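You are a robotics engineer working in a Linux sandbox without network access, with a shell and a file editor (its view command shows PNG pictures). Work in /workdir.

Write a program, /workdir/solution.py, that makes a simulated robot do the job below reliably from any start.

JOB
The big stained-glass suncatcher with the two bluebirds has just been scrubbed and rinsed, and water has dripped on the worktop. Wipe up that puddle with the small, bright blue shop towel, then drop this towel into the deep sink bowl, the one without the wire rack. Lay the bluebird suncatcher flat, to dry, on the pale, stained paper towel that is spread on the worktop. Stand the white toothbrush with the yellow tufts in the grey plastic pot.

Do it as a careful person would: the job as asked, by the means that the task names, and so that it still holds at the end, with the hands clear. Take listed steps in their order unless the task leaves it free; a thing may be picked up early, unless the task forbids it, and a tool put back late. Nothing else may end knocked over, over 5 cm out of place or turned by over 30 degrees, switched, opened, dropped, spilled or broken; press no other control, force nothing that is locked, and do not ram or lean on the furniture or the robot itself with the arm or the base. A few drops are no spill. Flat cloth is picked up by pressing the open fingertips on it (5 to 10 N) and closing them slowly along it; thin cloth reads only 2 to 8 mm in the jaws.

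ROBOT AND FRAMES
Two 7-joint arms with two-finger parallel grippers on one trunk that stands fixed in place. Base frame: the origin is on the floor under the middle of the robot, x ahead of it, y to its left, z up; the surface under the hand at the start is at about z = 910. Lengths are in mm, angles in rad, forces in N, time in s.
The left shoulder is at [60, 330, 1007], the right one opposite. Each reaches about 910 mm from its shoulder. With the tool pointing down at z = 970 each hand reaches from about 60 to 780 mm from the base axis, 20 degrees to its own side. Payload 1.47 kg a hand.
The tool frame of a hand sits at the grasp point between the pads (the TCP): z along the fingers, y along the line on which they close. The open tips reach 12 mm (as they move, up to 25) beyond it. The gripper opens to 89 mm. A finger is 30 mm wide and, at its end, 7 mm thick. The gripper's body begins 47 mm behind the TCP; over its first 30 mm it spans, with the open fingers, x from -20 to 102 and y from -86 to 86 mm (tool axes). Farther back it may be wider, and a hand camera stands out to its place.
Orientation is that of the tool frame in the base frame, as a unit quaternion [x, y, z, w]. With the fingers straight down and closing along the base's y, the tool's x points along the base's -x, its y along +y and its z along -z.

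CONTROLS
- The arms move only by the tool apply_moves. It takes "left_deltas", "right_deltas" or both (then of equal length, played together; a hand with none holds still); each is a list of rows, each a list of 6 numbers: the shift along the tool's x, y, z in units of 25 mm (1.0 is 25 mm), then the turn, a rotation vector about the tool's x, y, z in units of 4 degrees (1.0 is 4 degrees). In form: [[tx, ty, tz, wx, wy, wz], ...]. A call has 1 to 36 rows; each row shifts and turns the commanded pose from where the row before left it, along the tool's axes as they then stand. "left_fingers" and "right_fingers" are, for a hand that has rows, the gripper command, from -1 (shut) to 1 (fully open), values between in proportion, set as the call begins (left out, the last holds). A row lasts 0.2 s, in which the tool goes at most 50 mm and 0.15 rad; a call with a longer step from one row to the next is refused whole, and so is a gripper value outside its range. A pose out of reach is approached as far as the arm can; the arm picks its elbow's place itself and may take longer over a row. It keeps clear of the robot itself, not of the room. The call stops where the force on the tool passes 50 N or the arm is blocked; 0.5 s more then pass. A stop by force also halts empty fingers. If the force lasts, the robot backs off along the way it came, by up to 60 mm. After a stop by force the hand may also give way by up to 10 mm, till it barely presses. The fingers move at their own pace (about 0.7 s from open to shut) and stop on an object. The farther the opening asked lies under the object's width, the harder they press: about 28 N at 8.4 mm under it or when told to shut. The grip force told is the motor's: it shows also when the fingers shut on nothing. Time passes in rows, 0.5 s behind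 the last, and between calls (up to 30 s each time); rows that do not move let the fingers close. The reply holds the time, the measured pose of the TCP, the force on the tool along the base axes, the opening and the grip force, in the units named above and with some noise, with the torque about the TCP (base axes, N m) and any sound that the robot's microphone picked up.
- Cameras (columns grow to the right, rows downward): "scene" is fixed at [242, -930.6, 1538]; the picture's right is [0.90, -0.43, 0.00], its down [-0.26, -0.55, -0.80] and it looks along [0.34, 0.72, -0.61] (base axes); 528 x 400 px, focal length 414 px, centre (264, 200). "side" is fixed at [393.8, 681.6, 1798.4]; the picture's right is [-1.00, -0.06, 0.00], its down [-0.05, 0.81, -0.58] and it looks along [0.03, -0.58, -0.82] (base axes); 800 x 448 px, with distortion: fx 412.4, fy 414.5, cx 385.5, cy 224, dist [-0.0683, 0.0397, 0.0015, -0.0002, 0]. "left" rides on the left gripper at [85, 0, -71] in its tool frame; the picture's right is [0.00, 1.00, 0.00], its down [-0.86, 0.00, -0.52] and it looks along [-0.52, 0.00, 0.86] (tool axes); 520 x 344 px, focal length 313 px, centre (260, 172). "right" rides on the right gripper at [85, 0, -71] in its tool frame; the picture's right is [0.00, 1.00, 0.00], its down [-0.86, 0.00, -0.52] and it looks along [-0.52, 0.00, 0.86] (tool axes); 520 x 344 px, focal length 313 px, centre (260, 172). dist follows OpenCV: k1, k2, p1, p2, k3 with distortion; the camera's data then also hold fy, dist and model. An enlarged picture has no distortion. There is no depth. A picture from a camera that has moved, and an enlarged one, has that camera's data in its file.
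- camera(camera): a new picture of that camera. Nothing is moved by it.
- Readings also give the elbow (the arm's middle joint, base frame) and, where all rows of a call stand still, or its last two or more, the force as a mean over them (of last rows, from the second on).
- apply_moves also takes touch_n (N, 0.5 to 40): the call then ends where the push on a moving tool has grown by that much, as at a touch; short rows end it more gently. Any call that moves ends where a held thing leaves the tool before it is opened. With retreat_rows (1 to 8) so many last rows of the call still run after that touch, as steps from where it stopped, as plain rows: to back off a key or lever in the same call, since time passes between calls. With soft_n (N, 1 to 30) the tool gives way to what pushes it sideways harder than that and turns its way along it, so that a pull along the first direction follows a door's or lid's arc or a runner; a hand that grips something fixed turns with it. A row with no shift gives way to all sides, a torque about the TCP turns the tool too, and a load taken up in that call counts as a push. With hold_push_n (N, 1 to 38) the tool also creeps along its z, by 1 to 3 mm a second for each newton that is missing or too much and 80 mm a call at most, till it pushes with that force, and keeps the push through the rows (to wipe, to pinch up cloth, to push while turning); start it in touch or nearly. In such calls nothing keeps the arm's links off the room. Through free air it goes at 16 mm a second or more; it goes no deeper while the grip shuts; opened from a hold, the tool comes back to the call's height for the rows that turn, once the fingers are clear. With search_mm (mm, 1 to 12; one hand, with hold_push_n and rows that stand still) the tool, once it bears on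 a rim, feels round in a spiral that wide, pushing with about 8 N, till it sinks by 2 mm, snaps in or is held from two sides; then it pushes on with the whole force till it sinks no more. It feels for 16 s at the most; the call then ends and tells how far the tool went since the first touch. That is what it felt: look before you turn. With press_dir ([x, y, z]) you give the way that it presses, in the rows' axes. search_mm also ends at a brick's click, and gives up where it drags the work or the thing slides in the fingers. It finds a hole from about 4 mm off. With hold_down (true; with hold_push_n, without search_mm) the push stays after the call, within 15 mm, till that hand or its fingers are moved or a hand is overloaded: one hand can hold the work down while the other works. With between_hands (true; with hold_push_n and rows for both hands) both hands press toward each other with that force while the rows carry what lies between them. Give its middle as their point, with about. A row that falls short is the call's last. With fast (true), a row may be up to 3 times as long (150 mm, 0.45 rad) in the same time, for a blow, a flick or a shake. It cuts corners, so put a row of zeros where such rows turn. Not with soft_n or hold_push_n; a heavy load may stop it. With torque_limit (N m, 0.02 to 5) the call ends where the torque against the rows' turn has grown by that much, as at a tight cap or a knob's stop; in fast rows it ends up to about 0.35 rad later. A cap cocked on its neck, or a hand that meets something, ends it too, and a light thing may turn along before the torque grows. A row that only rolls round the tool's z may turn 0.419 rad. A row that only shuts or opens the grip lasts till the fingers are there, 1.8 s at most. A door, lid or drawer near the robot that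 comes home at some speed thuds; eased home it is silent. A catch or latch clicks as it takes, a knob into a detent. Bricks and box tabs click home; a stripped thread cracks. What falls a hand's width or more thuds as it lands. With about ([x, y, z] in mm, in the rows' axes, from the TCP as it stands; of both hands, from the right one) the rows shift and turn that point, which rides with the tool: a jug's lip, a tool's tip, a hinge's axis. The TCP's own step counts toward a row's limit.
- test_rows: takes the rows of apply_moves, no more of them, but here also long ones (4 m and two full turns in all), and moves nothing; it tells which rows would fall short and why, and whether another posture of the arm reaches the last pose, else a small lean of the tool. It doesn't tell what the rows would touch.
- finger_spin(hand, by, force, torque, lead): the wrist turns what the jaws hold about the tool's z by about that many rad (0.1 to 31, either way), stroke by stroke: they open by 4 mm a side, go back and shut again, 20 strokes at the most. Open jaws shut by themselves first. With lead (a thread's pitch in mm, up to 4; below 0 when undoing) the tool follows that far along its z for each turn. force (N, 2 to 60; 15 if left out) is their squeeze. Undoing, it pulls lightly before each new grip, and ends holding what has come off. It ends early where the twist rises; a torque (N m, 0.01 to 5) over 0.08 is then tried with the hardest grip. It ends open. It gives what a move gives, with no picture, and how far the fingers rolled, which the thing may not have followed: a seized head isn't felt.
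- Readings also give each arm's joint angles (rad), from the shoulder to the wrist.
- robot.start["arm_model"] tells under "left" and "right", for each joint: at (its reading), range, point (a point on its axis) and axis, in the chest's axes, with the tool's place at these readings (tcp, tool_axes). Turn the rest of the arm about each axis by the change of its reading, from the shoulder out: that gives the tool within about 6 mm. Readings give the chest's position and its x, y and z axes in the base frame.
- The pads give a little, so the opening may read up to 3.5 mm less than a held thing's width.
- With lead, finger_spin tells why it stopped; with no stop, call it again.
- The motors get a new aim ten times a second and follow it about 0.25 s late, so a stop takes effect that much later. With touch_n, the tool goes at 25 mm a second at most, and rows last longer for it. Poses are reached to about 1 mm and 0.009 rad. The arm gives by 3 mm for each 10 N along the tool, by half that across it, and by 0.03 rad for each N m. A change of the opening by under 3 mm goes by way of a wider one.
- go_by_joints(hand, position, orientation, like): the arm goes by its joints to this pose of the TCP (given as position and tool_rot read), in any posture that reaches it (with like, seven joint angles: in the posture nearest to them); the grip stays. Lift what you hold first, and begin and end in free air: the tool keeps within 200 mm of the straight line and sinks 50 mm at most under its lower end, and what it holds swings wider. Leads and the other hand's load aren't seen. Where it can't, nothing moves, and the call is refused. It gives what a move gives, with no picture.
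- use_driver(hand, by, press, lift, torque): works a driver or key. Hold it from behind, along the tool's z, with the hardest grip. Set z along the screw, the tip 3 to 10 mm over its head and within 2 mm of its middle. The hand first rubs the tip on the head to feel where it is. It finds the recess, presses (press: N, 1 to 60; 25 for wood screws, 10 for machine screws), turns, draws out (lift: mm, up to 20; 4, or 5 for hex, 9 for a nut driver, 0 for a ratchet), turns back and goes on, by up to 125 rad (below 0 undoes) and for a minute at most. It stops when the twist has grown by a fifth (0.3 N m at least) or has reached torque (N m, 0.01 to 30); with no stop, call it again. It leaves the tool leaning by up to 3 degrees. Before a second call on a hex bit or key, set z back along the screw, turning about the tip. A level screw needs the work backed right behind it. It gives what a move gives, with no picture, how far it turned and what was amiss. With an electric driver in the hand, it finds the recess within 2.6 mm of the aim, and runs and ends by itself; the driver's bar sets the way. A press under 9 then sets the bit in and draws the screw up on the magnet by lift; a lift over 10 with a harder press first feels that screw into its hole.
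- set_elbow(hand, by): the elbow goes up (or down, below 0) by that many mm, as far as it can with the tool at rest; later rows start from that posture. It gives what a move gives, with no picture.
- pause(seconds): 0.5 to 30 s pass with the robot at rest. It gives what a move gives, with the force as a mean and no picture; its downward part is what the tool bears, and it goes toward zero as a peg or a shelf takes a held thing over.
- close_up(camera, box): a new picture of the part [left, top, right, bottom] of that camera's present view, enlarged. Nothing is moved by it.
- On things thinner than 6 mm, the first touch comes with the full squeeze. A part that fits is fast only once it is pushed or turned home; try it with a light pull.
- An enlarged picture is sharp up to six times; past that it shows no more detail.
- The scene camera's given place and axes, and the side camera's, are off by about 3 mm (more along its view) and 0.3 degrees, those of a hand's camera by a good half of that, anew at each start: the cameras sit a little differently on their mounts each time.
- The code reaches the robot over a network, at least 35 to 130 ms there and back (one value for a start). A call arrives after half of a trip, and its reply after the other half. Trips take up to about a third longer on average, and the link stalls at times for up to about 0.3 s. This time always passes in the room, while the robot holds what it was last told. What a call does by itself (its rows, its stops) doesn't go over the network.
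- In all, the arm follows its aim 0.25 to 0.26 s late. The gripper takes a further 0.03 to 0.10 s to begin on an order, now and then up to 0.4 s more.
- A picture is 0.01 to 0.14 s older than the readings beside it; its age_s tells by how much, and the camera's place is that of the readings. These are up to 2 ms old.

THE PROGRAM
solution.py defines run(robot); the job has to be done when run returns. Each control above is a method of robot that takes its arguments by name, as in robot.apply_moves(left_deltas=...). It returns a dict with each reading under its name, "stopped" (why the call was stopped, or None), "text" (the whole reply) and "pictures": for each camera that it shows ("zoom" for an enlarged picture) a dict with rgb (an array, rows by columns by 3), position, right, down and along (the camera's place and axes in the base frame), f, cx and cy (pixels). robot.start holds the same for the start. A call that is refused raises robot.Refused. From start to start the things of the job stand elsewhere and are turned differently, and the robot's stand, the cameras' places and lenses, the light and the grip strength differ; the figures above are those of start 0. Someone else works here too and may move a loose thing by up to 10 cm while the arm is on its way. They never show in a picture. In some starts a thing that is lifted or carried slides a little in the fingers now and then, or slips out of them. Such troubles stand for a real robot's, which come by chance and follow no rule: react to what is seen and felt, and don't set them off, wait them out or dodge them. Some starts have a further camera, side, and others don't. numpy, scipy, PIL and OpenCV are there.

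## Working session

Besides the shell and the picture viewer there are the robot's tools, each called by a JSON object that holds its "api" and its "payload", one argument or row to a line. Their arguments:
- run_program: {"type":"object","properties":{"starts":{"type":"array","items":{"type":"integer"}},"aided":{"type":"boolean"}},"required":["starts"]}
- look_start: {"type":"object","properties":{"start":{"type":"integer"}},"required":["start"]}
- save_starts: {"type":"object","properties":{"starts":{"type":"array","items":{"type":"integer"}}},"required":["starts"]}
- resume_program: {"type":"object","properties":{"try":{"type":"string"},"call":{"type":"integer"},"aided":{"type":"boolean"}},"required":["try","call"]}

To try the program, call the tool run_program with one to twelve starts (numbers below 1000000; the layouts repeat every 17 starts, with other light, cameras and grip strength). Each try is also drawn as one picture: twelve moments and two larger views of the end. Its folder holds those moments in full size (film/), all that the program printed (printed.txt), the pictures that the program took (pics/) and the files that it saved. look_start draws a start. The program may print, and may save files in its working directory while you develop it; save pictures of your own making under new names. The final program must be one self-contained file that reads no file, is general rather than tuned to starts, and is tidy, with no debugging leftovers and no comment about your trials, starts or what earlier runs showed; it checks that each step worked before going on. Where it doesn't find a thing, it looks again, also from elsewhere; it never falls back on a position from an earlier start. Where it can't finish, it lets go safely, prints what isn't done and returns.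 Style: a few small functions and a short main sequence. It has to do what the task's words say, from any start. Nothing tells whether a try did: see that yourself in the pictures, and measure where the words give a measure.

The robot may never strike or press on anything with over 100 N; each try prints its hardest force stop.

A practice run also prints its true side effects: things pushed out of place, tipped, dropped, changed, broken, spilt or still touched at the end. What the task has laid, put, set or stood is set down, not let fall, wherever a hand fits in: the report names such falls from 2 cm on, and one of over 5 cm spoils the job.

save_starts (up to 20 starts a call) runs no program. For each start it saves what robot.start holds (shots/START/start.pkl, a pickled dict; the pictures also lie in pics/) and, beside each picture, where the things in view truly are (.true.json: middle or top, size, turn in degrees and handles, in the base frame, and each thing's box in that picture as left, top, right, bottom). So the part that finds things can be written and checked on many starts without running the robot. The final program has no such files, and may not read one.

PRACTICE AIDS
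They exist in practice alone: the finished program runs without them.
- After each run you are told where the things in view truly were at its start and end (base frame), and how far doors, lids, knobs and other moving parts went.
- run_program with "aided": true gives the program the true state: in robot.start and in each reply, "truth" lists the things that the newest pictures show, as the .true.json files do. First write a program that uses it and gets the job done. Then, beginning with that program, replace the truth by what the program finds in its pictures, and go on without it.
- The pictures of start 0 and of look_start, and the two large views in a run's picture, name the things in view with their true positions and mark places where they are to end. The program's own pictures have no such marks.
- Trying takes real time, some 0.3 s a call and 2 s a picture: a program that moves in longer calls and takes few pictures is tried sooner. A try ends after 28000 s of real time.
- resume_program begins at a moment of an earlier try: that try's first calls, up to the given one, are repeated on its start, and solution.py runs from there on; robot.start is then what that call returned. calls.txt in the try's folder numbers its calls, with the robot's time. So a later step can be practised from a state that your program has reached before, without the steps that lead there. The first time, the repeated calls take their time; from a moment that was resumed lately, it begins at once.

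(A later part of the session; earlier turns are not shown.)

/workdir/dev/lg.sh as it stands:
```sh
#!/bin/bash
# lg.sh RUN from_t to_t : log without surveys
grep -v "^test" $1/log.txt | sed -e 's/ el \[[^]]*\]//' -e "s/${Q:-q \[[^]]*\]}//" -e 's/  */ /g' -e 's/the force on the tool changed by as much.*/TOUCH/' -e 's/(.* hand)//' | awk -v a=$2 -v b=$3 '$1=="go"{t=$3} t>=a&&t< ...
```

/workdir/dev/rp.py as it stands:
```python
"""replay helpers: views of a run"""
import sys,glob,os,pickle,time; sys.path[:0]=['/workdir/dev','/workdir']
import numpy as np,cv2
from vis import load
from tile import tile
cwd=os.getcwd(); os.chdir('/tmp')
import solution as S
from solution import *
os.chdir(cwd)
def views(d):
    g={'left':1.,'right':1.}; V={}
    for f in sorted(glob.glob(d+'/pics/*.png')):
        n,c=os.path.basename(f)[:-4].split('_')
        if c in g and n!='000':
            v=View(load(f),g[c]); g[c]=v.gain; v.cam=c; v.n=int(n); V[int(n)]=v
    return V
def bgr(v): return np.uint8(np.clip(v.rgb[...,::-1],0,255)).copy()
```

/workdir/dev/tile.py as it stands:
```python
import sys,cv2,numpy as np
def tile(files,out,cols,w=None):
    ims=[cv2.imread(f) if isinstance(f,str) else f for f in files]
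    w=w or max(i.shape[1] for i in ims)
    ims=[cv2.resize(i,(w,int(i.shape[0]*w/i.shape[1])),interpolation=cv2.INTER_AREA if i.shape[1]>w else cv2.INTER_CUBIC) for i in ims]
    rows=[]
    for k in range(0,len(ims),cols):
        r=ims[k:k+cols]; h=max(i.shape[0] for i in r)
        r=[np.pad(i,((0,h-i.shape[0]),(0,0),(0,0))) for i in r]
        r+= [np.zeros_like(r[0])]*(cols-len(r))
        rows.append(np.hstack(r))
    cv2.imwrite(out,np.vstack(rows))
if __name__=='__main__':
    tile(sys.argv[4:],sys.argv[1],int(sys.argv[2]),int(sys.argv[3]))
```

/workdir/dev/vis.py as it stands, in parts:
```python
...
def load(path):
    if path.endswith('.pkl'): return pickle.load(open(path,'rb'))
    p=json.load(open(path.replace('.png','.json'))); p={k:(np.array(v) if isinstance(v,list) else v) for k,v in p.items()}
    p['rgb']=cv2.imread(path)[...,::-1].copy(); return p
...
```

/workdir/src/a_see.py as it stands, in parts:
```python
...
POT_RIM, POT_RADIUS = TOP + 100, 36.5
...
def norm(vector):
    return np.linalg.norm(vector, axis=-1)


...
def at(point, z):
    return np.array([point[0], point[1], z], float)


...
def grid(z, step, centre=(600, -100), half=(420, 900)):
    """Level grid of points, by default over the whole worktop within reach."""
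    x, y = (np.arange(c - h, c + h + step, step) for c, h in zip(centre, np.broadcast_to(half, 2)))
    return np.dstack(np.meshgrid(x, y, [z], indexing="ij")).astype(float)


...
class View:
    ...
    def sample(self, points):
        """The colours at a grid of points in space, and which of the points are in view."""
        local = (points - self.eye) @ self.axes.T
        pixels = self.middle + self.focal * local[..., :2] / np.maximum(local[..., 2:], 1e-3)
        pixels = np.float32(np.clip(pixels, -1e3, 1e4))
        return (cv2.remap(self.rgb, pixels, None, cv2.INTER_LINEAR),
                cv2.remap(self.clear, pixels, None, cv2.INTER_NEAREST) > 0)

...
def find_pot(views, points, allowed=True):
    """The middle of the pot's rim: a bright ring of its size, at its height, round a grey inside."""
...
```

```bash
cd /workdir && for r in 103 109 116 118; do echo == $r; W=170 dev/lg.sh runs/012_start$r 0 420 | awk '/^CLOSE the tooth/{p=1;n=0} p{print; n++} n>18{p=0}' | awk 'NR==1||/TOUCH/||/w [0-9]\./' | cut -c1-150; done; cat > dev/t18.py <<'E'
from rp import *
import re
ims=[]
for r in (103,109,116,118):
    V=views(f'runs/012_start{r}'); ks=sorted(V)
    # the three pictures with the brush in hand
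    n=len(ks)-12 if r!=109 else len(ks)-12-6*15+0
    if r==109: n=[i for i in range(len(ks)-3) if ks[i+1]-ks[i]>=5 and ks[i+2]-ks[i+1]==2 and ks[i]>240][0]+3
    print(ks[n-4:n]); ims+=[bgr(V[k]) for k in ks[n-3:n]]
tile(ims,'view/a.png',3,480)
E
python3 dev/t18.py
```

```text
== 103
CLOSE the toothbrush Lying(point=array([526.24, 48.51, 910. ]), heading=np.float64(137.0))
go left 330.8 [490.41 81.92 930.28] [ 1.09 -0.72 8.62] [-0.37 0.34 -0.86] F [0.2, -0.9, 1.2] w 35.8 stopped in row 7 : TOUCH
go left 333.7 [491.5 81.2 941.4] [-1.1 0.5 0.4] [-0.37 0.34 -0.87] F [0.1, 0.7, 0.0] w 5.8 
go left 335.1 [491.5 81.2 971.4] [-1.7 1. 0.2] [-0.37 0.34 -0.87] F [0.1, -0.1, -0.8] w 5.8 
go left 337.1 [ 491.5 81.2 1121.4] [ -2.4 1.8 -22.5] [-0.37 0.33 -0.87] F [0.3, 1.3, -0.3] w 5.8 
go left 339.7 [ 415.97 343.99 1130.97] [-0.27 -0.69 1.33] [-0.47 0.44 -0.77] F [0.9, 0.5, -1.0] w 5.8 
go left 345.0 [ 390.19 419.42 1175.15] [-0.99 -1.22 0.15] [ 0.84 0.23 -0.5 ] F [-0.4, -0.1, -0.1] w 5.8 
go left 346.4 [ 390.19 419.42 1155.15] [-0.89 -1.42 0.35] [ 0.84 0.23 -0.5 ] F [0.1, 0.2, -0.7] w 5.8 
go left 347.4 [ 391.08 420.84 1154.8 ] [-0.38 -1.04 -0.2 ] [ 0.84 0.23 -0.5 ] F [-0.5, 0.3, 0.0] w 5.8 
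go left 351.4 [ 390.19 419.42 1075.15] [-0.09 -1.82 1.25] [ 0.84 0.23 -0.5 ] F [0.0, -0.4, -0.7] w 5.8 
go left 353.8 [ 414.82 426.11 1044.96] [-0.02 -1.31 1.54] [ 0.74 0.2 -0.64] F [-1.2, 0.1, -0.2] w 5.8 
go left 355.7 [ 414.82 426.11 1020.96] [ 0.48 -1.51 8.44] [ 0.74 0.2 -0.64] F [0.9, 0.4, 0.3] w 5.8 stopped in row 6 : TOUCH
== 109
CLOSE the toothbrush Lying(point=array([349.74, 110.06, 910. ]), heading=np.float64(90.0))
go left 293.7 [349.74 154.13 930.03] [-0.14 -0.33 8.47] [-0.01 0.64 -0.77] F [-0.2, -0.2, 1.1] w 35.5 stopped in row 7 : TOUCH
go left 299.9 [ 349.6 153.8 1121. ] [ 0.2 0.4 -0.3] [-0.01 0.64 -0.77] F [0.4, 0.4, 0.1] w 9.6 
go left 302.7 [ 194. 352.1 1130.97] [ 0.4 -0.4 0.33] [-0.01 0.64 -0.77] F [0.2, 0.5, -0.3] w 9.6 
go left 308.4 [ 228.62 411.03 1180.16] [ 0.18 -0.63 -0.36] [ 0.76 -0.1 -0.64] F [0.8, 0.2, -0.5] w 9.6 
go left 309.8 [ 228.62 411.03 1160.16] [ 0.38 -0.63 0.24] [ 0.76 -0.1 -0.64] F [0.2, 0.6, -0.7] w 9.6 
go left 313.8 [ 228.62 411.03 1080.16] [ 0.58 -0.93 -0.06] [ 0.76 -0.11 -0.64] F [-0.4, -0.4, -0.3] w 9.6 
go left 316.4 [ 254.74 407.42 1049.66] [ 0.46 -0.82 0.24] [ 0.63 -0.09 -0.77] F [0.0, 0.2, -0.5] w 9.6 
go left 318.3 [ 254.74 407.42 1025.66] [ 0.56 -0.32 -0.16] [ 0.63 -0.09 -0.77] F [-0.7, -0.2, -0.6] w 9.6 
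== 116
CLOSE the toothbrush Lying(point=array([462.6 , 227.81, 910. ]), heading=np.float64(115.0))
go left 295.5 [443.98 267.74 930.03] [0.32 0.86 8.27] [-0.27 0.58 -0.77] F [1.0, 0.6, 0.8] w 36.3 stopped in row 7 : TOUCH
go left 298.4 [444.3 268.6 940.8] [ 0. -1. 0.9] [-0.27 0.58 -0.77] F [0.7, 0.5, 0.8] w 5.9 
go left 299.7 [444.3 268.6 970.8] [-1.4 -1.4 0. ] [-0.27 0.58 -0.77] F [0.2, 0.0, -0.5] w 5.9 
go left 301.7 [ 444.3 268.6 1120.8] [ 0.5 -1.8 0.6] [-0.27 0.58 -0.77] F [-0.5, -0.1, 0.9] w 5.9 
go left 303.1 [ 467.25 339.98 1130.97] [-1.35 -0.48 0.13] [-0.27 0.58 -0.77] F [0.3, -0.3, -0.3] w 5.9 
go left 308.3 [ 470.34 414.24 1180.2 ] [-0.54 -0.34 0.3 ] [ 0.75 0.15 -0.65] F [0.6, 0.5, 0.1] w 5.9 
go left 309.7 [ 470.34 414.24 1160.2 ] [ 0.56 -1.14 -0.5 ] [ 0.75 0.15 -0.65] F [0.1, 0.6, -0.1] w 5.9 
go left 310.6 [ 469.79 415.38 1160.7 ] [ 0.91 -0.98 0.3 ] [ 0.75 0.15 -0.65] F [0.6, 0.2, -0.1] w 5.9 
go left 314.8 [ 470.34 414.24 1080.2 ] [ 0.66 -2.14 -0.5 ] [ 0.75 0.15 -0.65] F [0.3, 0.0, -0.8] w 5.9 
go left 317.2 [ 496.2 419.56 1049.91] [ 0.3 -0.76 1.89] [ 0.63 0.13 -0.77] F [0.6, -0.1, -0.9] w 5.9 
go left 319.1 [ 496.2 419.56 1025.91] [0.3 0.64 6.39] [ 0.63 0.13 -0.76] F [-0.5, 0.5, -0.2] w 5.9 stopped in row 6 : TOUCH
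== 118
CLOSE the toothbrush Lying(point=array([ 520.79, -170.32, 910. ]), heading=np.float64(128.0))
go right 346.4 [ 493.66 -135.59 930.03] [-0.46 -0.21 8.47] [-0.39 0.51 -0.77] F [0.3, 0.4, 0.8] w 36.0 stopped in row 7 : TOUCH
go right 349.4 [ 493.2 -135.8 941. ] [ 0.1 0.8 -0.8] [-0.39 0.51 -0.77] F [0.1, -0.1, 1.2] w 6.0 
go right 350.9 [ 493.2 -135.8 971. ] [ 0.9 0.9 -1.6] [-0.39 0.51 -0.77] F [0.6, 0.3, 0.3] w 6.0 
go right 352.9 [ 493.2 -135.8 1121. ] [-0.5 0. -1.3] [-0.39 0.51 -0.77] F [0.4, 0.1, -0.2] w 6.0 
go right 355.1 [ 447.14 43.01 1130.97] [ 0.26 0.39 -1.77] [-0.39 0.51 -0.77] F [0.0, -0.5, -0.2] w 6.0 
go right 361.1 [ 445.73 106.59 1179.25] [ 0.47 -0.09 -0.95] [ 0.51 0.58 -0.64] F [-0.5, -0.2, -0.3] w 6.0 
go right 362.6 [ 445.73 106.59 1159.25] [ 1.17 0.51 -2.25] [ 0.51 0.58 -0.64] F [0.3, 1.3, -0.6] w 6.0 
go right 363.6 [ 444.55 106.07 1161.5 ] [ 0.75 0.43 -0.7 ] [ 0.51 0.58 -0.64] F [-0.3, 0.1, -0.5] w 6.0 
go right 367.8 [ 445.73 106.59 1079.25] [-0.43 0.31 -2.75] [ 0.51 0.58 -0.64] F [-0.6, 0.1, 0.7] w 6.0 
go right 370.4 [ 463.09 126.22 1048.72] [-0.19 0.58 -1.72] [ 0.43 0.48 -0.76] F [-0.6, -0.3, -0.6] w 6.0 
go right 372.2 [ 463.09 126.22 1024.72] [0.11 1.98 8.28] [ 0.43 0.49 -0.76] F [0.2, -0.8, 0.6] w 6.0 stopped in row 5 : TOUCH
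[251, 263, 270, 272]
[245, 247, 258, 260]
[225, 237, 243, 245]
[251, 263, 269, 272]
```

View /workdir/view/a.png

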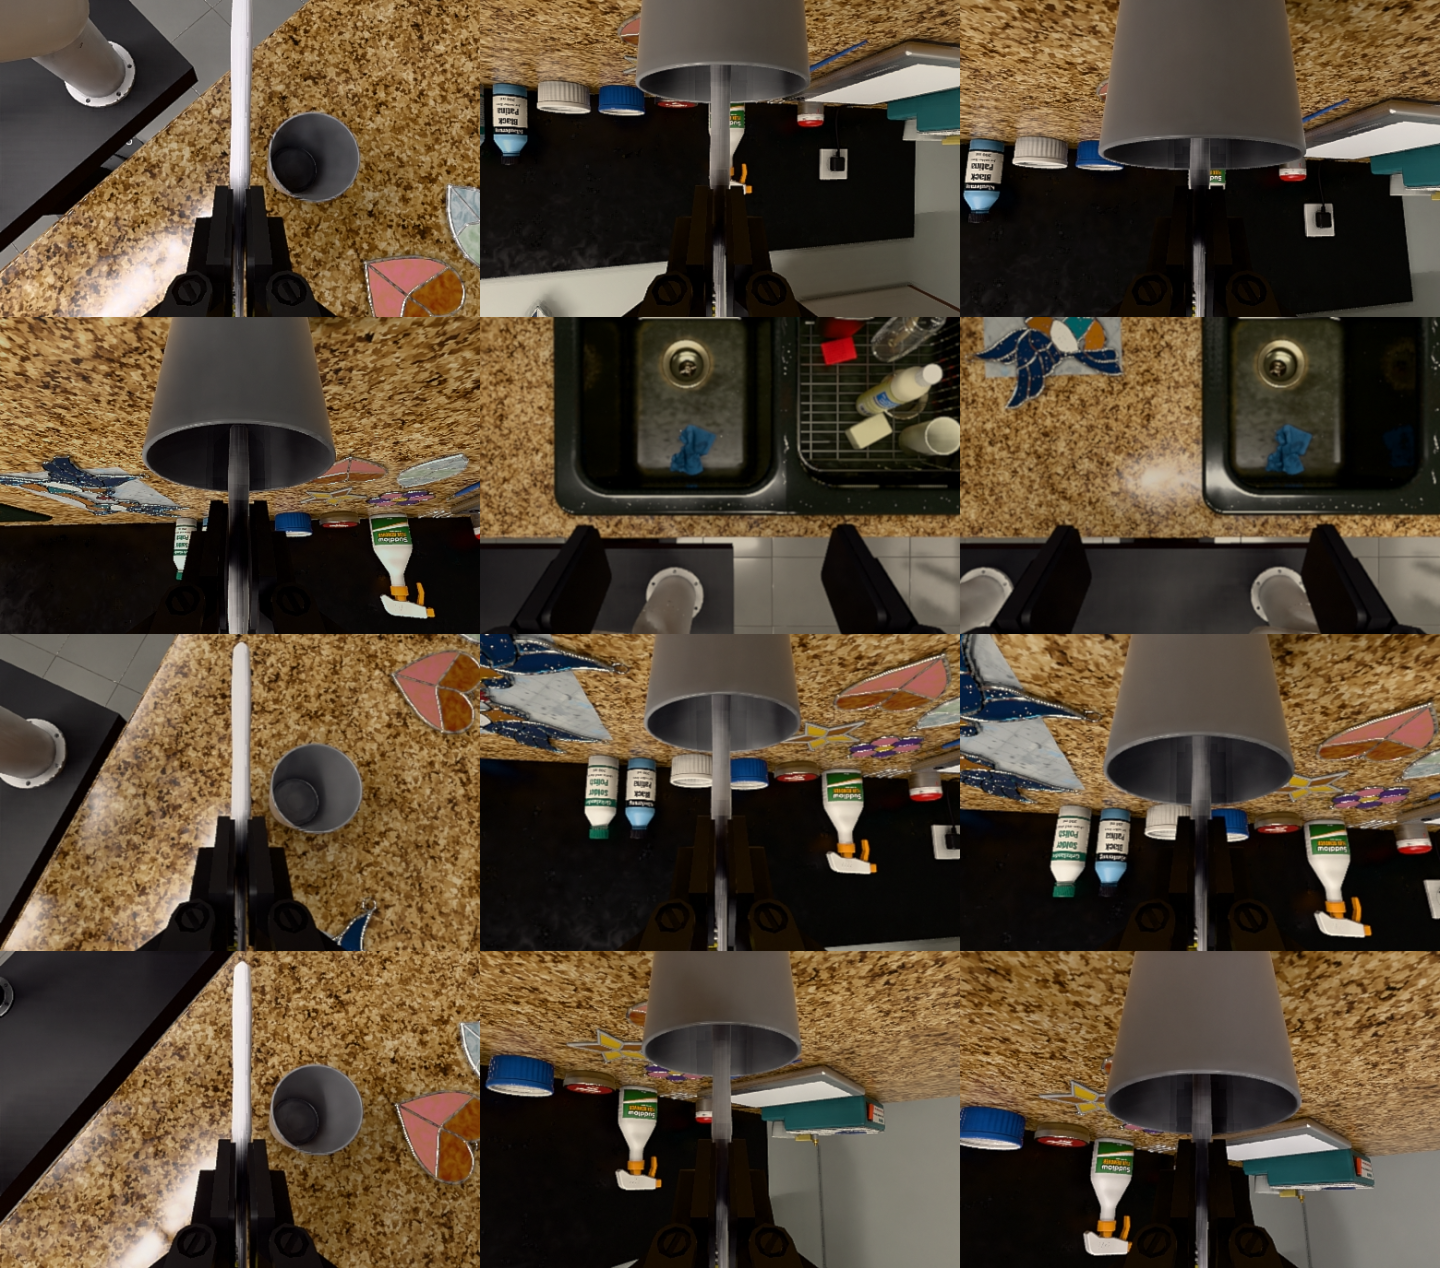

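```bash
cd /workdir && for r in 103 109 113 116 118; do echo == $r; grep -E "^(WATER|SCENE)" runs/012_start$r/log.txt | sed -e 's/  */ /g' -e "s/'sink.*'pot'/pot/" -e "s/'suncatcher.*puddle/ puddle/" | cut -c1-230 | head -6;  dev/lg.sh runs/012_start$r 80 215 | grep TOUCH | awk '{gsub(/[][]/," "); printf "%s,%s:%.1f ", $4,$5,$6+$9}'; echo; done
```

```text
== 103
SCENE {pot: array([ 416., 426., 1010.]), 'brush': Lying(point=array([399.85, 11.96, 910. ]), heading=np.float64(90.0)),  puddle (array([376., -82.]), array([440., -16.])) bowl [ 457.45 -435.21 920. ]
WATER (array([373.11, -86.4 ]), array([443.11, -16.4 ]), 3660)
WATER (array([397.15, 46.57]), array([411.15, 58.57]), 224)
WATER None
SCENE {pot: array([ 416., 426., 1010.]), 'brush': Lying(point=array([526.81, 52.45, 910. ]), heading=np.float64(137.0)),  puddle False bowl [ 457.45 -435.21 920. ]
SCENE {pot: array([ 416., 426., 1010.]), 'brush': Lying(point=array([525.67, 50.71, 910. ]), heading=np.float64(136.0)),  puddle (array([ 352., -250.]), array([ 370., -236.])) bowl [ 457.45 -435.21 920. ]
351.11,-80.4:940.0 351.11,-61.07:940.0 351.11,-41.74:939.7 351.11,-22.4:939.8 351.11,-80.4:940.8 351.11,-61.07:940.9 351.11,-41.74:940.8 351.11,-22.4:940.9 375.15,52.57:942.6 375.15,52.57:940.6 
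== 109
SCENE {pot: array([ 254., 408., 1010.]), 'brush': Lying(point=array([351.88, 110.55, 910. ]), heading=np.float64(90.0)),  puddle (array([320., 12.]), array([390., 82.])) bowl [ 426.13 -339.03 920. ]
WATER (array([325.66, 13.62]), array([395.66, 81.62]), 3948)
WATER None
SCENE {pot: array([ 254., 408., 1010.]), 'brush': Lying(point=array([347.25, 111.62, 910. ]), heading=np.float64(90.0)),  puddle False bowl [ 426.13 -339.03 920. ]
SCENE {pot: array([ 254., 408., 1010.]), 'brush': Lying(point=array([346.71, 111.58, 910. ]), heading=np.float64(90.0)),  puddle False bowl [ 426.13 -339.03 920. ]
SCENE {pot: array([ 254., 408., 1010.]), 'brush': None,  puddle False bowl [ 426.13 -339.03 920. ]
303.66,19.62:939.8 303.66,38.29:939.8 303.66,56.96:940.0 303.66,75.62:939.9 303.66,19.62:940.2 303.66,38.29:940.1 303.66,56.96:940.1 303.66,75.62:940.2 
== 113
SCENE {pot: array([ 680., 260., 1010.]), 'brush': Lying(point=array([398.82, 54. , 910. ]), heading=np.float64(90.0)),  puddle (array([374., -36.]), array([438., 22.])) bowl [ 458.27 -410.07 920. ]
WATER (array([376.22, -39.25]), array([444.22, 24.75]), 2988)
WATER None
SCENE {pot: array([ 678., 260., 1010.]), 'brush': Lying(point=array([398.89, 54. , 910. ]), heading=np.float64(90.0)),  puddle (array([676., 480.]), array([692., 496.])) bowl [ 458.27 -410.07 920. ]
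SCENE {pot: array([ 680., 260., 1010.]), 'brush': Lying(point=array([399.48, 58.53, 910. ]), heading=np.float64(90.0)),  puddle (array([542., 454.]), array([556., 470.])) bowl [ 458.27 -410.07 920. ]
SCENE {pot: array([ 678., 260., 1010.]), 'brush': Lying(point=array([398.64, 54.31, 910. ]), heading=np.float64(90.0)),  puddle (array([676., 480.]), array([692., 496.])) bowl [ 458.27 -410.07 920. ]
354.22,-33.25:940.1 354.22,-15.92:939.8 354.22,1.41:940.0 354.22,18.75:939.7 354.22,-33.25:939.8 354.22,-15.92:940.1 354.22,1.41:941.1 354.22,18.75:941.0 
== 116
SCENE {pot: array([ 498., 416., 1010.]), 'brush': Lying(point=array([402.16, 204.95, 910. ]), heading=np.float64(90.0)),  puddle (array([376., 114.]), array([446., 184.])) bowl [ 477.43 -234.92 920. ]
WATER (array([377.19, 110.46]), array([445.19, 180.46]), 3808)
WATER None
SCENE {pot: array([ 498., 416., 1010.]), 'brush': Lying(point=array([466.06, 225.63, 910. ]), heading=np.float64(115.0)),  puddle (array([344., -12.]), array([356., 0.])) bowl [ 477.43 -234.92 920. ]
SCENE {pot: array([ 498., 416., 1010.]), 'brush': Lying(point=array([467.45, 226.15, 910. ]), heading=np.float64(116.0)),  puddle (array([344., -12.]), array([358., 0.])) bowl [ 477.43 -234.92 920. ]
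SCENE {pot: array([ 498., 416., 1010.]), 'brush': Lying(point=array([610.05, 452.86, 910. ]), heading=np.float64(194.0)),  puddle (array([344., -12.]), array([356., 2.])) bowl [ 477.43 -234.92 920. ]
355.19,116.46:939.9 355.19,135.8:940.1 355.19,155.13:940.7 355.19,174.46:940.7 355.19,116.46:940.5 355.19,135.8:940.5 355.19,155.13:940.4 355.19,174.46:940.7 
== 118
SCENE {pot: array([ 460., 124., 1010.]), 'brush': Lying(point=array([ 399.4 , -190.81, 910. ]), heading=np.float64(90.0)),  puddle (array([ 374., -284.]), array([ 442., -218.])) bowl [ 456.63 -676.4 920. ]
WATER (array([ 369.59, -288.88]), array([ 443.59, -218.88]), 4088)
WATER (array([ 394.17, -155. ]), array([ 408.17, -143. ]), 224)
WATER None
SCENE {pot: array([ 460., 124., 1010.]), 'brush': Lying(point=array([ 517.48, -171.09, 910. ]), heading=np.float64(127.0)),  puddle (array([754., 168.]), array([772., 180.])) bowl [ 456.63 -676.4 920. ]
SCENE {pot: array([ 460., 124., 1010.]), 'brush': Lying(point=array([ 517.84, -170.32, 910. ]), heading=np.float64(127.0)),  puddle (array([756., 168.]), array([772., 180.])) bowl [ 456.63 -676.4 920. ]
347.59,-282.88:940.1 347.59,-263.55:939.9 347.59,-244.21:939.9 347.59,-224.88:939.9 347.59,-282.88:940.0 347.59,-263.55:940.0 347.59,-244.21:940.1 347.59,-224.88:940.0 372.17,-149.:940.2 372.17,-149.:940.2 
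```

```bash
cd /workdir && ls runs/012_start116/film runs/012_start109/film; python3 - <<'E'
import sys,glob,cv2; sys.path.insert(0,'dev')
from tile import tile
ims=[]
for r in (116,113,103,118):
    fs=sorted(glob.glob(f'runs/012_start{r}/film/*'))
    ims+=[cv2.imread(f) for f in fs[2:5]]
tile(ims,'view/a.png',3,528)
E
```

```text
runs/012_start109/film:
00_0s.png
01_24s.png
02_59s.png
03_85s.png
04_107s.png
05_133s.png
06_191s.png
07_240s.png
08_298s.png
09_370s.png
10_507s.png
11_589s.png

runs/012_start116/film:
00_0s.png
01_24s.png
02_42s.png
03_67s.png
04_88s.png
05_111s.png
06_133s.png
07_174s.png
08_204s.png
09_257s.png
10_302s.png
11_356s.png
```

View /workdir/view/a.png

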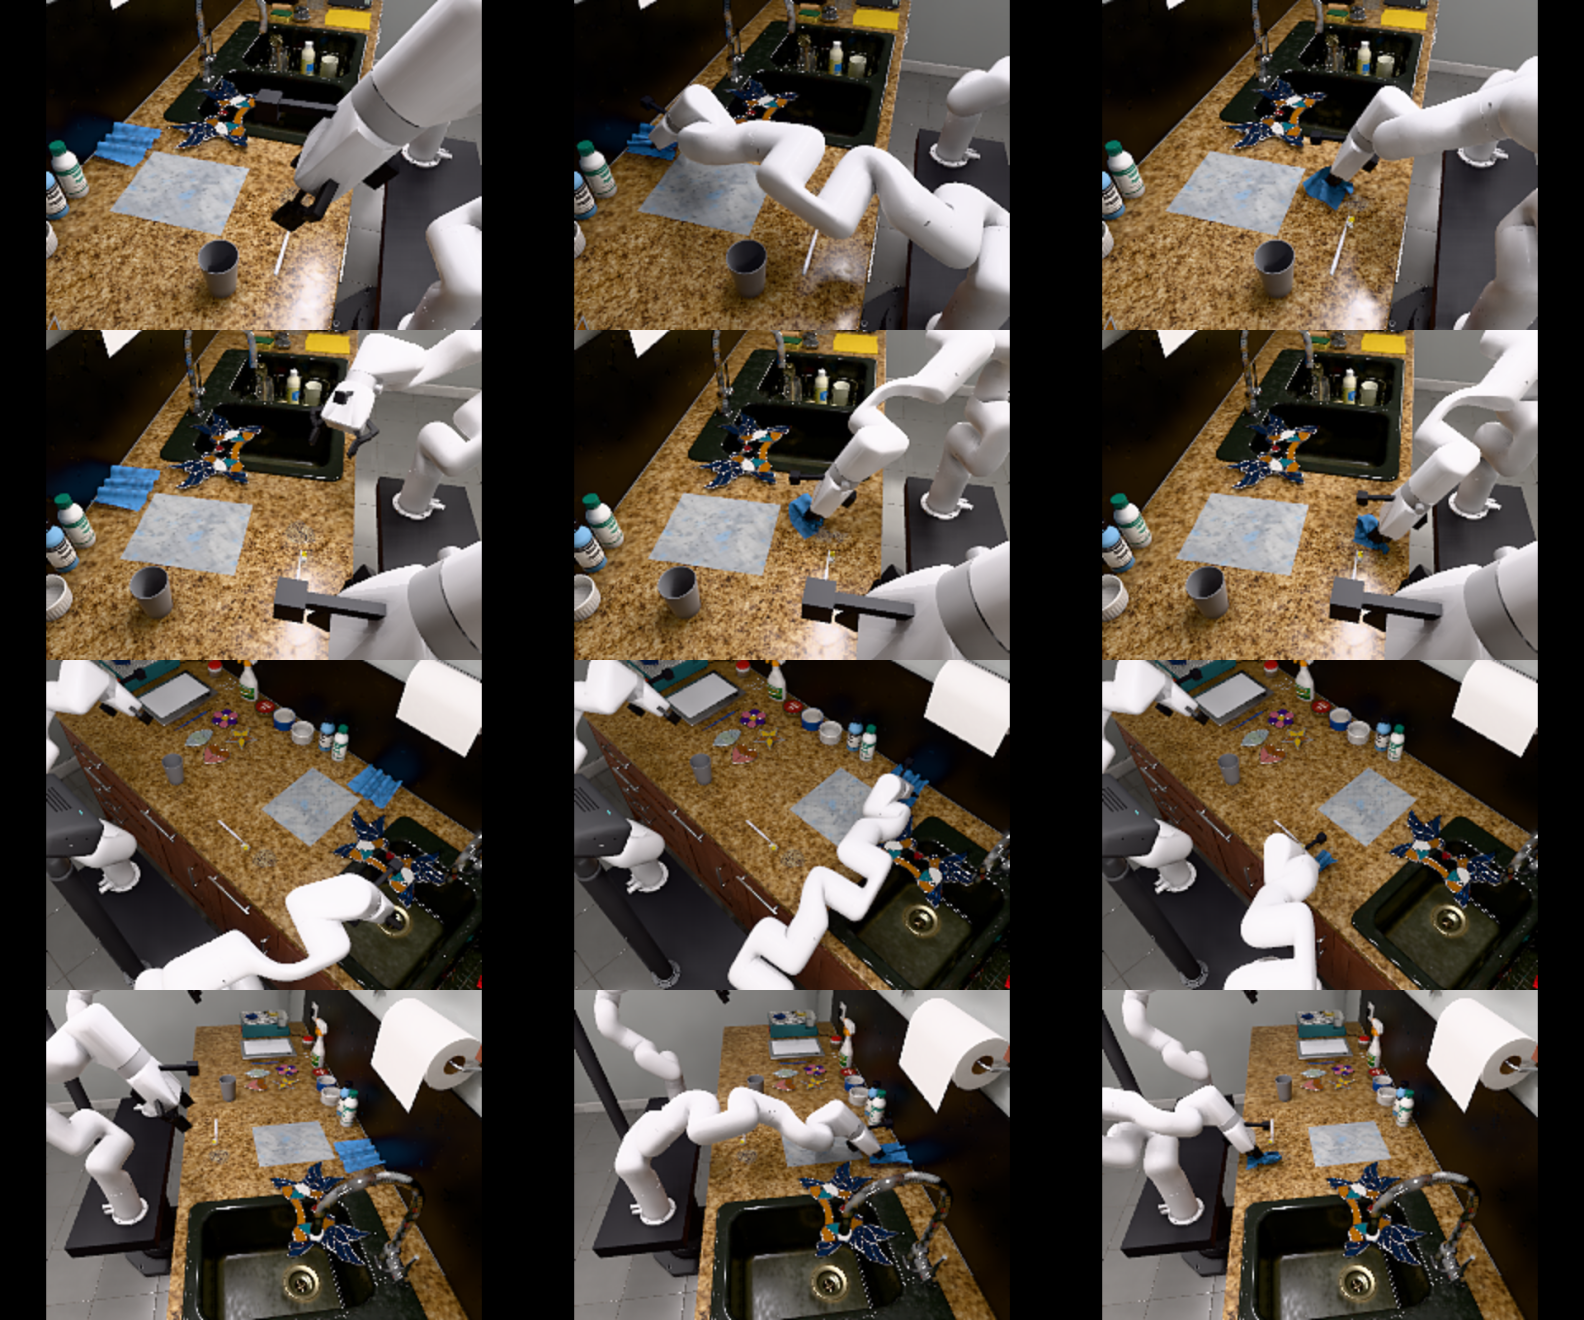

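```bash
cd /workdir && cat > dev/fk.py <<'E'
import pickle,glob,re,numpy as np
from scipy.spatial.transform import Rotation as R
st=pickle.load(open(sorted(glob.glob('/workdir/shots/*/start.pkl'))[0],'rb'))
AM=st['arm_model']
def chain(hand,q):
    m=AM[hand]; J=m['joints'] if 'joints' in m else None
    Rm=np.eye(3); t=np.zeros(3); P=[]
    for j,a in zip(J,q):
        p=np.array(j['point'],float); ax=np.array(j['axis'],float)
        P.append(Rm@p+t)
        r=R.from_rotvec(ax*(a-j['at'])).as_matrix()
        t=t+Rm@(p-r@p); Rm=Rm@r
    P.append(Rm@np.array(m['tcp'])+t)
    return np.array(P)+[0,0,1007]
def rows(d):
    for l in open(d+'/log.txt'):
        if l.startswith('go '):
            w=l.split(); q=np.array(re.search(r'q \[([^]]*)\]',l).group(1).split(),float)
            yield w[1],float(w[2]),q,l
E
cd dev; python3 - <<'E'
from fk import *
np.set_printoptions(precision=2,suppress=True,linewidth=200)
print(AM['left'].keys())
for j in AM['left'].get('joints',[]): print(j)
pots={'011_start0':(374,448),'012_start103':(415,426),'012_start109':(253,407),'012_start113':(681,262),'012_start116':(496,418),'012_start118':(461,125)}
for d,p in pots.items():
    best=[]
    for h,t,q,l in rows('../runs/'+d):
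        P=chain(h,q)
        pts=np.vstack([np.linspace(P[i],P[i+1],8) for i in range(1,6)])
        gap=np.hypot(np.maximum(np.linalg.norm(pts[:,:2]-p,axis=1)-37,0),np.maximum(pts[:,2]-1010,0)).min()
        low=pts[pts[:,0]>200][:,2].min() if (pts[:,0]>200).any() else 2000
        best.append((gap,low,h,t,P[3],P[5],P[7]))
    print(d,'pot',min(best,key=lambda b:b[0])); print('   low',min(best,key=lambda b:b[1]))
E
```

```text
dict_keys(['at', 'range', 'point', 'axis', 'slides', 'tcp', 'tool_axes'])Traceback (most recent call last):
  File "<stdin>", line 9, in <module>
  File "/workdir/dev/fk.py", line 8, in chain
    for j,a in zip(J,q):
               ~~~^^^^^
TypeError: 'NoneType' object is not iterable
```

```bash
cd /workdir/dev && sed -i "s/m=AM\[hand\]; J=.*/m=AM[hand]; J=[dict(at=a,point=p,axis=x) for a,p,x in zip(m['at'],m['point'],m['axis'])]/" fk.py && python3 - <<'E'
from fk import *
np.set_printoptions(precision=2,suppress=True,linewidth=200)
print(AM['left'])
pots={'011_start0':(374,448),'012_start103':(415,426),'012_start109':(253,407),'012_start113':(681,262),'012_start116':(496,418),'012_start118':(461,125)}
for d,p in pots.items():
    best=[]
    for h,t,q,l in rows('../runs/'+d):
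        P=chain(h,q)
        pts=np.vstack([np.linspace(P[i],P[i+1],8) for i in range(1,6)])
        gap=np.hypot(np.maximum(np.linalg.norm(pts[:,:2]-p,axis=1)-37,0),np.maximum(pts[:,2]-1010,0)).min()
        low=pts[pts[:,0]>200][:,2].min() if (pts[:,0]>200).any() else 2000
        best.append((round(gap),round(low),h,t,P[3].round(),P[5].round(),P[7].round()))
    print(d,'pot',*min(best,key=lambda b:b[0])); print('   low',*min(best,key=lambda b:b[1]))
E
cd ..; Q=zzzz W=230 dev/lg.sh runs/012_start116 50 80; grep "go left" runs/012_start116/log.txt | sed -n 10,22p | grep -o "el \[[^]]*\]" | tr '\n' ' '
```

```text
{'at': [1.17688, -0.45117, -0.45221, 1.79577, -0.19495, 1.75318, -2.41274], 'range': [[-3.05433, 3.05433], [-2.02458, 2.05949], [-3.05433, 3.05433], [-0.05236, 3.15905], [-3.05433, 3.05433], [-1.65806, 3.10669], [-3.05433, 3.05433]], 'point': [[60.0, 330.0, 0.0], [60.0, 330.0, 0.0], [11.0, 448.0, 263.7], [48.5, 417.5, 284.3], [299.4, 213.6, 421.2], [299.4, 213.6, 421.2], [356.1, 162.9, 324.2]], 'axis': [[0.0, 0.0, -1.0], [0.9234, 0.3838, 0.0], [0.1673, -0.4026, -0.8999], [0.6797, 0.7083, -0.1905], [-0.7335, 0.655, -0.1815], [0.6661, 0.7458, -0.0001], [-0.0001, 0.0001, 1.0]], 'slides': [False, False, False, False, False, False, False], 'tcp': [356.1, 162.9, 174.4], 'tool_axes': [[-1.0, 0.0001, -0.0001], [0.0001, 1.0, -0.0001], [0.0001, -0.0001, -1.0]]}
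011_start0 pot 152 1149 left 462.6 [  -7.   57. 1104.] [ 205.  324. 1187.] [ 374.  446. 1035.]
   low 802 1011 right 183.8 [  -5. -346. 1297.] [ 277. -397. 1094.] [ 394. -411.  864.]
012_start103 pot 138 1123 left 355.7 [ -10.   52. 1087.] [ 220.  309. 1152.] [ 415.  423. 1026.]
   low 798 1012 right 209.4 [   9. -619. 1056.] [ 328. -480. 1097.] [ 432. -437.  865.]
012_start109 pot 142 2000 left 318.3 [ -71.   69. 1063.] [  69.  361. 1197.] [ 255.  409. 1024.]
   low 717 1008 right 176.2 [   1. -346. 1298.] [ 285. -344. 1091.] [ 401. -341.  861.]
012_start113 pot 151 1149 left 376.7 [ 163.  452. 1258.] [ 484.  329. 1186.] [ 680.  258. 1034.]
   low 689 1012 right 176.2 [  40. -349. 1303.] [ 318. -398. 1095.] [ 435. -411.  864.]
012_start116 pot 151 1149 left 319.1 [  63.   82. 1172.] [ 318.  323. 1192.] [ 498.  422. 1035.]
   low 347 1011 left 181.1 [ 248.  188. 1189.] [ 411. -108. 1094.] [ 465. -213.  864.]
012_start118 pot 149 1149 right 372.2 [ 132. -306. 1295.] [ 339.  -49. 1175.] [ 468.  126. 1035.]
   low 567 1014 right 224.3 [ 155. -383. 1284.] [ 352. -610. 1102.] [ 433. -677.  867.]
go left 51.7 [ 360. 450. 1250.] [-2.7 0.9 2.9] [ 0.51 -0. -0.86] F [-0.2, 0.1, -0.1] w 88.8 q [-0.41 -0.76 -0.09 2.03 0.19 1.39 -0.48] 
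go left 55.9 [ 828.11 102.79 1039.5 ] [-0.51 -0.69 0.8 ] [ 0.78 -0.23 -0.58] F [0.3, 0.7, -0.4] w 88.8 q [ 0.07 0.66 0.27 1.39 -0.49 0.18 0.35] 
CLOSE the towel (array([914.15, 83.36]), 22180.684904134694, np.True_)
go left 57.4 [877.64 93.9 980. ] [-1.44 0.5 -0.1 ] [ 0.64 -0.19 -0.74] F [-0.4, -0.4, 0.8] w 70.1 q [ 0.14 1.04 0.34 0.77 -0.4 0.63 0.15] 
go left 61.0 [877.64 93.9 915. ] [-0.14 0.6 20. ] [ 0.65 -0.18 -0.74] F [-0.7, 0.5, 0.4] w 70.1 q [ 0.14 1.07 0.31 0.84 -0.41 0.53 0.18] stopped in row 15 : TOUCH
go left 62.6 [877.5 94.5 935. ] [ 0.5 -0.7 2.4] [ 0.65 -0.18 -0.74] F [0.0, 0.1, 6.1] w 54.2 q [ 0.14 1.07 0.3 0.84 -0.41 0.52 0.19] 
go left 64.1 [878. 93.8 937.4] [-0.3 -0.6 1.2] [ 0.66 -0.18 -0.73] F [-0.1, 0.5, 7.1] w 39.2 q [ 0.14 1.07 0.3 0.85 -0.42 0.52 0.2 ] 
go left 65.7 [877.7 93.2 938.6] [0.3 1.2 0.8] [ 0.66 -0.19 -0.73] F [2.1, -0.2, 6.4] w 23.6 q [ 0.13 1.06 0.3 0.86 -0.41 0.5 0.2 ] 
go left 67.4 [878. 94.4 939.4] [0.2 0.3 0. ] [ 0.65 -0.19 -0.73] F [0.2, 0.9, 8.1] w 10.0 q [ 0.13 1.07 0.3 0.85 -0.41 0.52 0.19] 
go left 73.4 [878.2 94.7 939.4] [-0.2 -0.5 -0.3] [ 0.65 -0.18 -0.73] F [-0.5, -0.4, 7.1] w 2.8 q [ 0.14 1.07 0.3 0.85 -0.41 0.52 0.19] 
go left 75.5 [ 829.96 108.07 1019.1 ] [-0.46 -1.67 -7.4 ] [ 0.64 -0.19 -0.74] F [-1.1, 0.3, 0.3] w 2.1 q [ 0.06 0.74 0.33 1.2 -0.39 0.5 0.22] 
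el [-230.4, 263.1, 1023.6] el [-170.0, 286.2, 1192.7] el [-94.6, 268.6, 1255.7] el [278.0, 299.9, 1207.0] el [332.9, 271.5, 1111.0] el [336.6, 276.3, 1101.9] el [334.7, 276.0, 1100.9] el [336.9, 275.2, 1103.7] el [333.8, 277.8, 1104.5] el [336.2, 278.2, 1105.2] el [339.6, 279.0, 1102.6] el [294.6, 298.0, 1188.9] el [-101.1, 353.2, 1255.2] 
```

```bash
cd /workdir && dev/lg.sh runs/012_start109 286 325; cat > dev/t18.py <<'E'
from rp import *
V=views('runs/012_start109'); ks=sorted(V); print([k for k in ks if 215<k<250])
tile([bgr(V[k]) for k in ks if 222<k<248],'view/a.png',2,640)
E
python3 dev/t18.py
```

```text
go left 288.4 [ 346.71 122.09 1040.97] [ 0.09 -0.49 0.23] [-0. 0.64 -0.77] F [0.6, 0.2, -0.7] w 88.6 
CLOSE the toothbrush Lying(point=array([349.74, 110.06, 910. ]), heading=np.float64(90.0))
go left 290.1 [349.74 154.13 983.03] [-0.54 -0.13 0.57] [-0.01 0.64 -0.77] F [-0.5, 0.2, 0.3] w 35.5 
go left 291.7 [349.74 154.13 958.03] [ 0.06 -0.73 0.37] [-0. 0.64 -0.77] F [0.6, -0.1, 0.6] w 35.5 
go left 293.7 [349.74 154.13 930.03] [-0.14 -0.33 8.47] [-0.01 0.64 -0.77] F [-0.2, -0.2, 1.1] w 35.5 stopped in row 7 : TOUCH
go left 294.7 [349.6 153.8 941. ] [ 0. 0.1 -0.5] [-0.01 0.64 -0.77] F [0.9, -1.0, 0.5] w 35.5 
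go left 296.5 [349.6 153.8 941. ] [ 0. 0.1 -0.5] [-0.01 0.64 -0.77] F [0.2, -0.1, 0.0] w 10.0 
go left 297.9 [349.6 153.8 971. ] [ 0.2 -0.2 -0.4] [-0.01 0.64 -0.77] F [-0.2, 0.5, -0.6] w 10.0 
go left 299.9 [ 349.6 153.8 1121. ] [ 0.2 0.4 -0.3] [-0.01 0.64 -0.77] F [0.4, 0.4, 0.1] w 9.6 
go left 302.7 [ 194. 352.1 1130.97] [ 0.4 -0.4 0.33] [-0.01 0.64 -0.77] F [0.2, 0.5, -0.3] w 9.6 
POT [ 253. 408.5 1010. ]
go left 308.4 [ 228.62 411.03 1180.16] [ 0.18 -0.63 -0.36] [ 0.76 -0.1 -0.64] F [0.8, 0.2, -0.5] w 9.6 
go left 309.8 [ 228.62 411.03 1160.16] [ 0.38 -0.63 0.24] [ 0.76 -0.1 -0.64] F [0.2, 0.6, -0.7] w 9.6 
go left 313.8 [ 228.62 411.03 1080.16] [ 0.58 -0.93 -0.06] [ 0.76 -0.11 -0.64] F [-0.4, -0.4, -0.3] w 9.6 
go left 316.4 [ 254.74 407.42 1049.66] [ 0.46 -0.82 0.24] [ 0.63 -0.09 -0.77] F [0.0, 0.2, -0.5] w 9.6 
go left 318.3 [ 254.74 407.42 1025.66] [ 0.56 -0.32 -0.16] [ 0.63 -0.09 -0.77] F [-0.7, -0.2, -0.6] w 9.6 
go left 319.9 [ 254.74 407.42 1025.66] [ 0.56 -0.32 -0.16] [ 0.63 -0.09 -0.77] F [-0.1, 0.6, -0.1] w 32.7 
go left 322.1 [ 206.93 414.03 1083.07] [ 0.47 -0.43 -0.67] [ 0.63 -0.09 -0.77] F [-0.4, 1.7, -0.2] w 32.7 
go right 322.9 [ 360. -450. 1250.] [-0.6 -0.6 0.3] [ 0.51 0. -0.86] F [0.7, 0.3, 0.3] w 88.5 
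go left 324.9 [ 206.93 414.03 1110. ] [ 1.07 -0.63 -0.2 ] [ 0.63 -0.09 -0.77] F [0.5, 0.8, 0.0] w 32.7 
[217, 219, 221, 226, 238, 245, 247]
```

View /workdir/view/a.png

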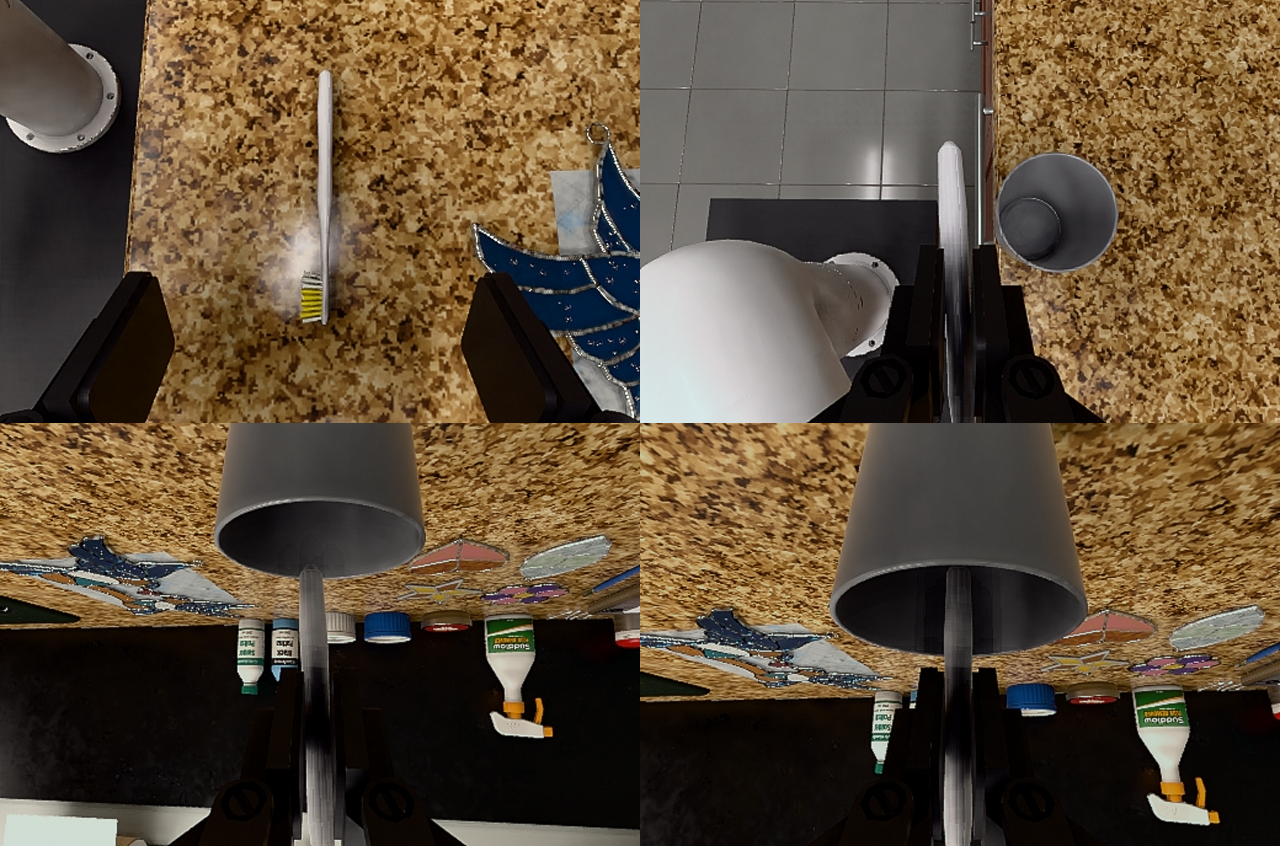

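```bash
cd /workdir && cat > dev/t20.py <<'E'
from rp import *
np.set_printoptions(precision=1,suppress=True,linewidth=200)
S.np.set_printoptions(precision=1)
cases=[('011_start0',(374,448),(375,377)),('012_start103',(415,426),(270,272)),('012_start109',(253,407),(245,247)),('012_start116',(496,418),(243,245)),('012_start118',(461,125),(269,272)),('012_start113',(681,262),None)]
ims=[]
for d,p,kk in cases:
    V=views('runs/'+d)
    if kk is None: kk=[k for k,v in V.items() if v.eye[2]<1080]
    for k in kk:
        v=V[k]
        pts=grid(POT_RIM,1.5,p,120)
        f=find_pot([v],pts)
        rgb,seen=v.sample(pts); im=np.uint8(np.clip(rgb[::-1,::-1,::-1],0,255)).copy(); cv2.circle(im,(80,80),24,(0,255,0)); ims.append(im)
        g=grid(POT_RIM,1,p,45); r=norm(g[...,:2]-p); w=v.sample(g)[0].min(-1)
        th=cv2.morphologyEx(w,cv2.MORPH_TOPHAT,cv2.getStructuringElement(cv2.MORPH_ELLIPSE,(17,17)))
        print(d,k,'eye',v.eye-at(p,POT_RIM),'gain',v.gain*np.ones(3),None if f is None else f[:2]-p, np.percentile(th[r<26],93).round())
tile(ims,'view/a.png',6,260)
E
python3 dev/t20.py
```

```text
011_start0 375 eye [-125.   -46.7   52.7] gain [0.9 0.9 0.9] [-1.5 -1.5] 45.0
011_start0 377 eye [-102.3  -38.    41. ] gain [1. 1. 1.] [-1.5 -1.5] 72.0
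012_start103 270 eye [-125.2  -36.    28.3] gain [0.9 0.8 0.8] [-1.5 -1.5] 48.0
012_start103 272 eye [-105.5  -30.1   17. ] gain [1.  0.9 0.9] [-1.5 -1.5] 68.0
012_start109 245 eye [-130.7   18.1   50.8] gain [0.8 0.9 0.8] [-1.5  0. ] 5.0
012_start109 247 eye [-106.8   15.2   40.1] gain [0.8 0.8 0.8] [-1.5  0. ] 57.0
012_start116 243 eye [-132.3  -27.5   50.7] gain [1.  1.  0.9] [-4.5  0. ] 50.0
012_start116 245 eye [-108.3  -22.    41.4] gain [1.1 1.1 1. ] [-4.5  0. ] 70.0
012_start118 269 eye [-88.3 -99.7  46.6] gain [0.9 0.9 0.8] [0.  1.5] 15.0
012_start118 272 eye [-71.2 -81.3  35.9] gain [1. 1. 1.] [0.  1.5] 57.0
012_start113 287 eye [-133.2   13.1   50.8] gain [1.1 1.  1. ] [3.  1.5] 59.0
012_start113 289 eye [-109.5   10.1   38.6] gain [1.  0.9 1. ] [3.  1.5] 92.0
```

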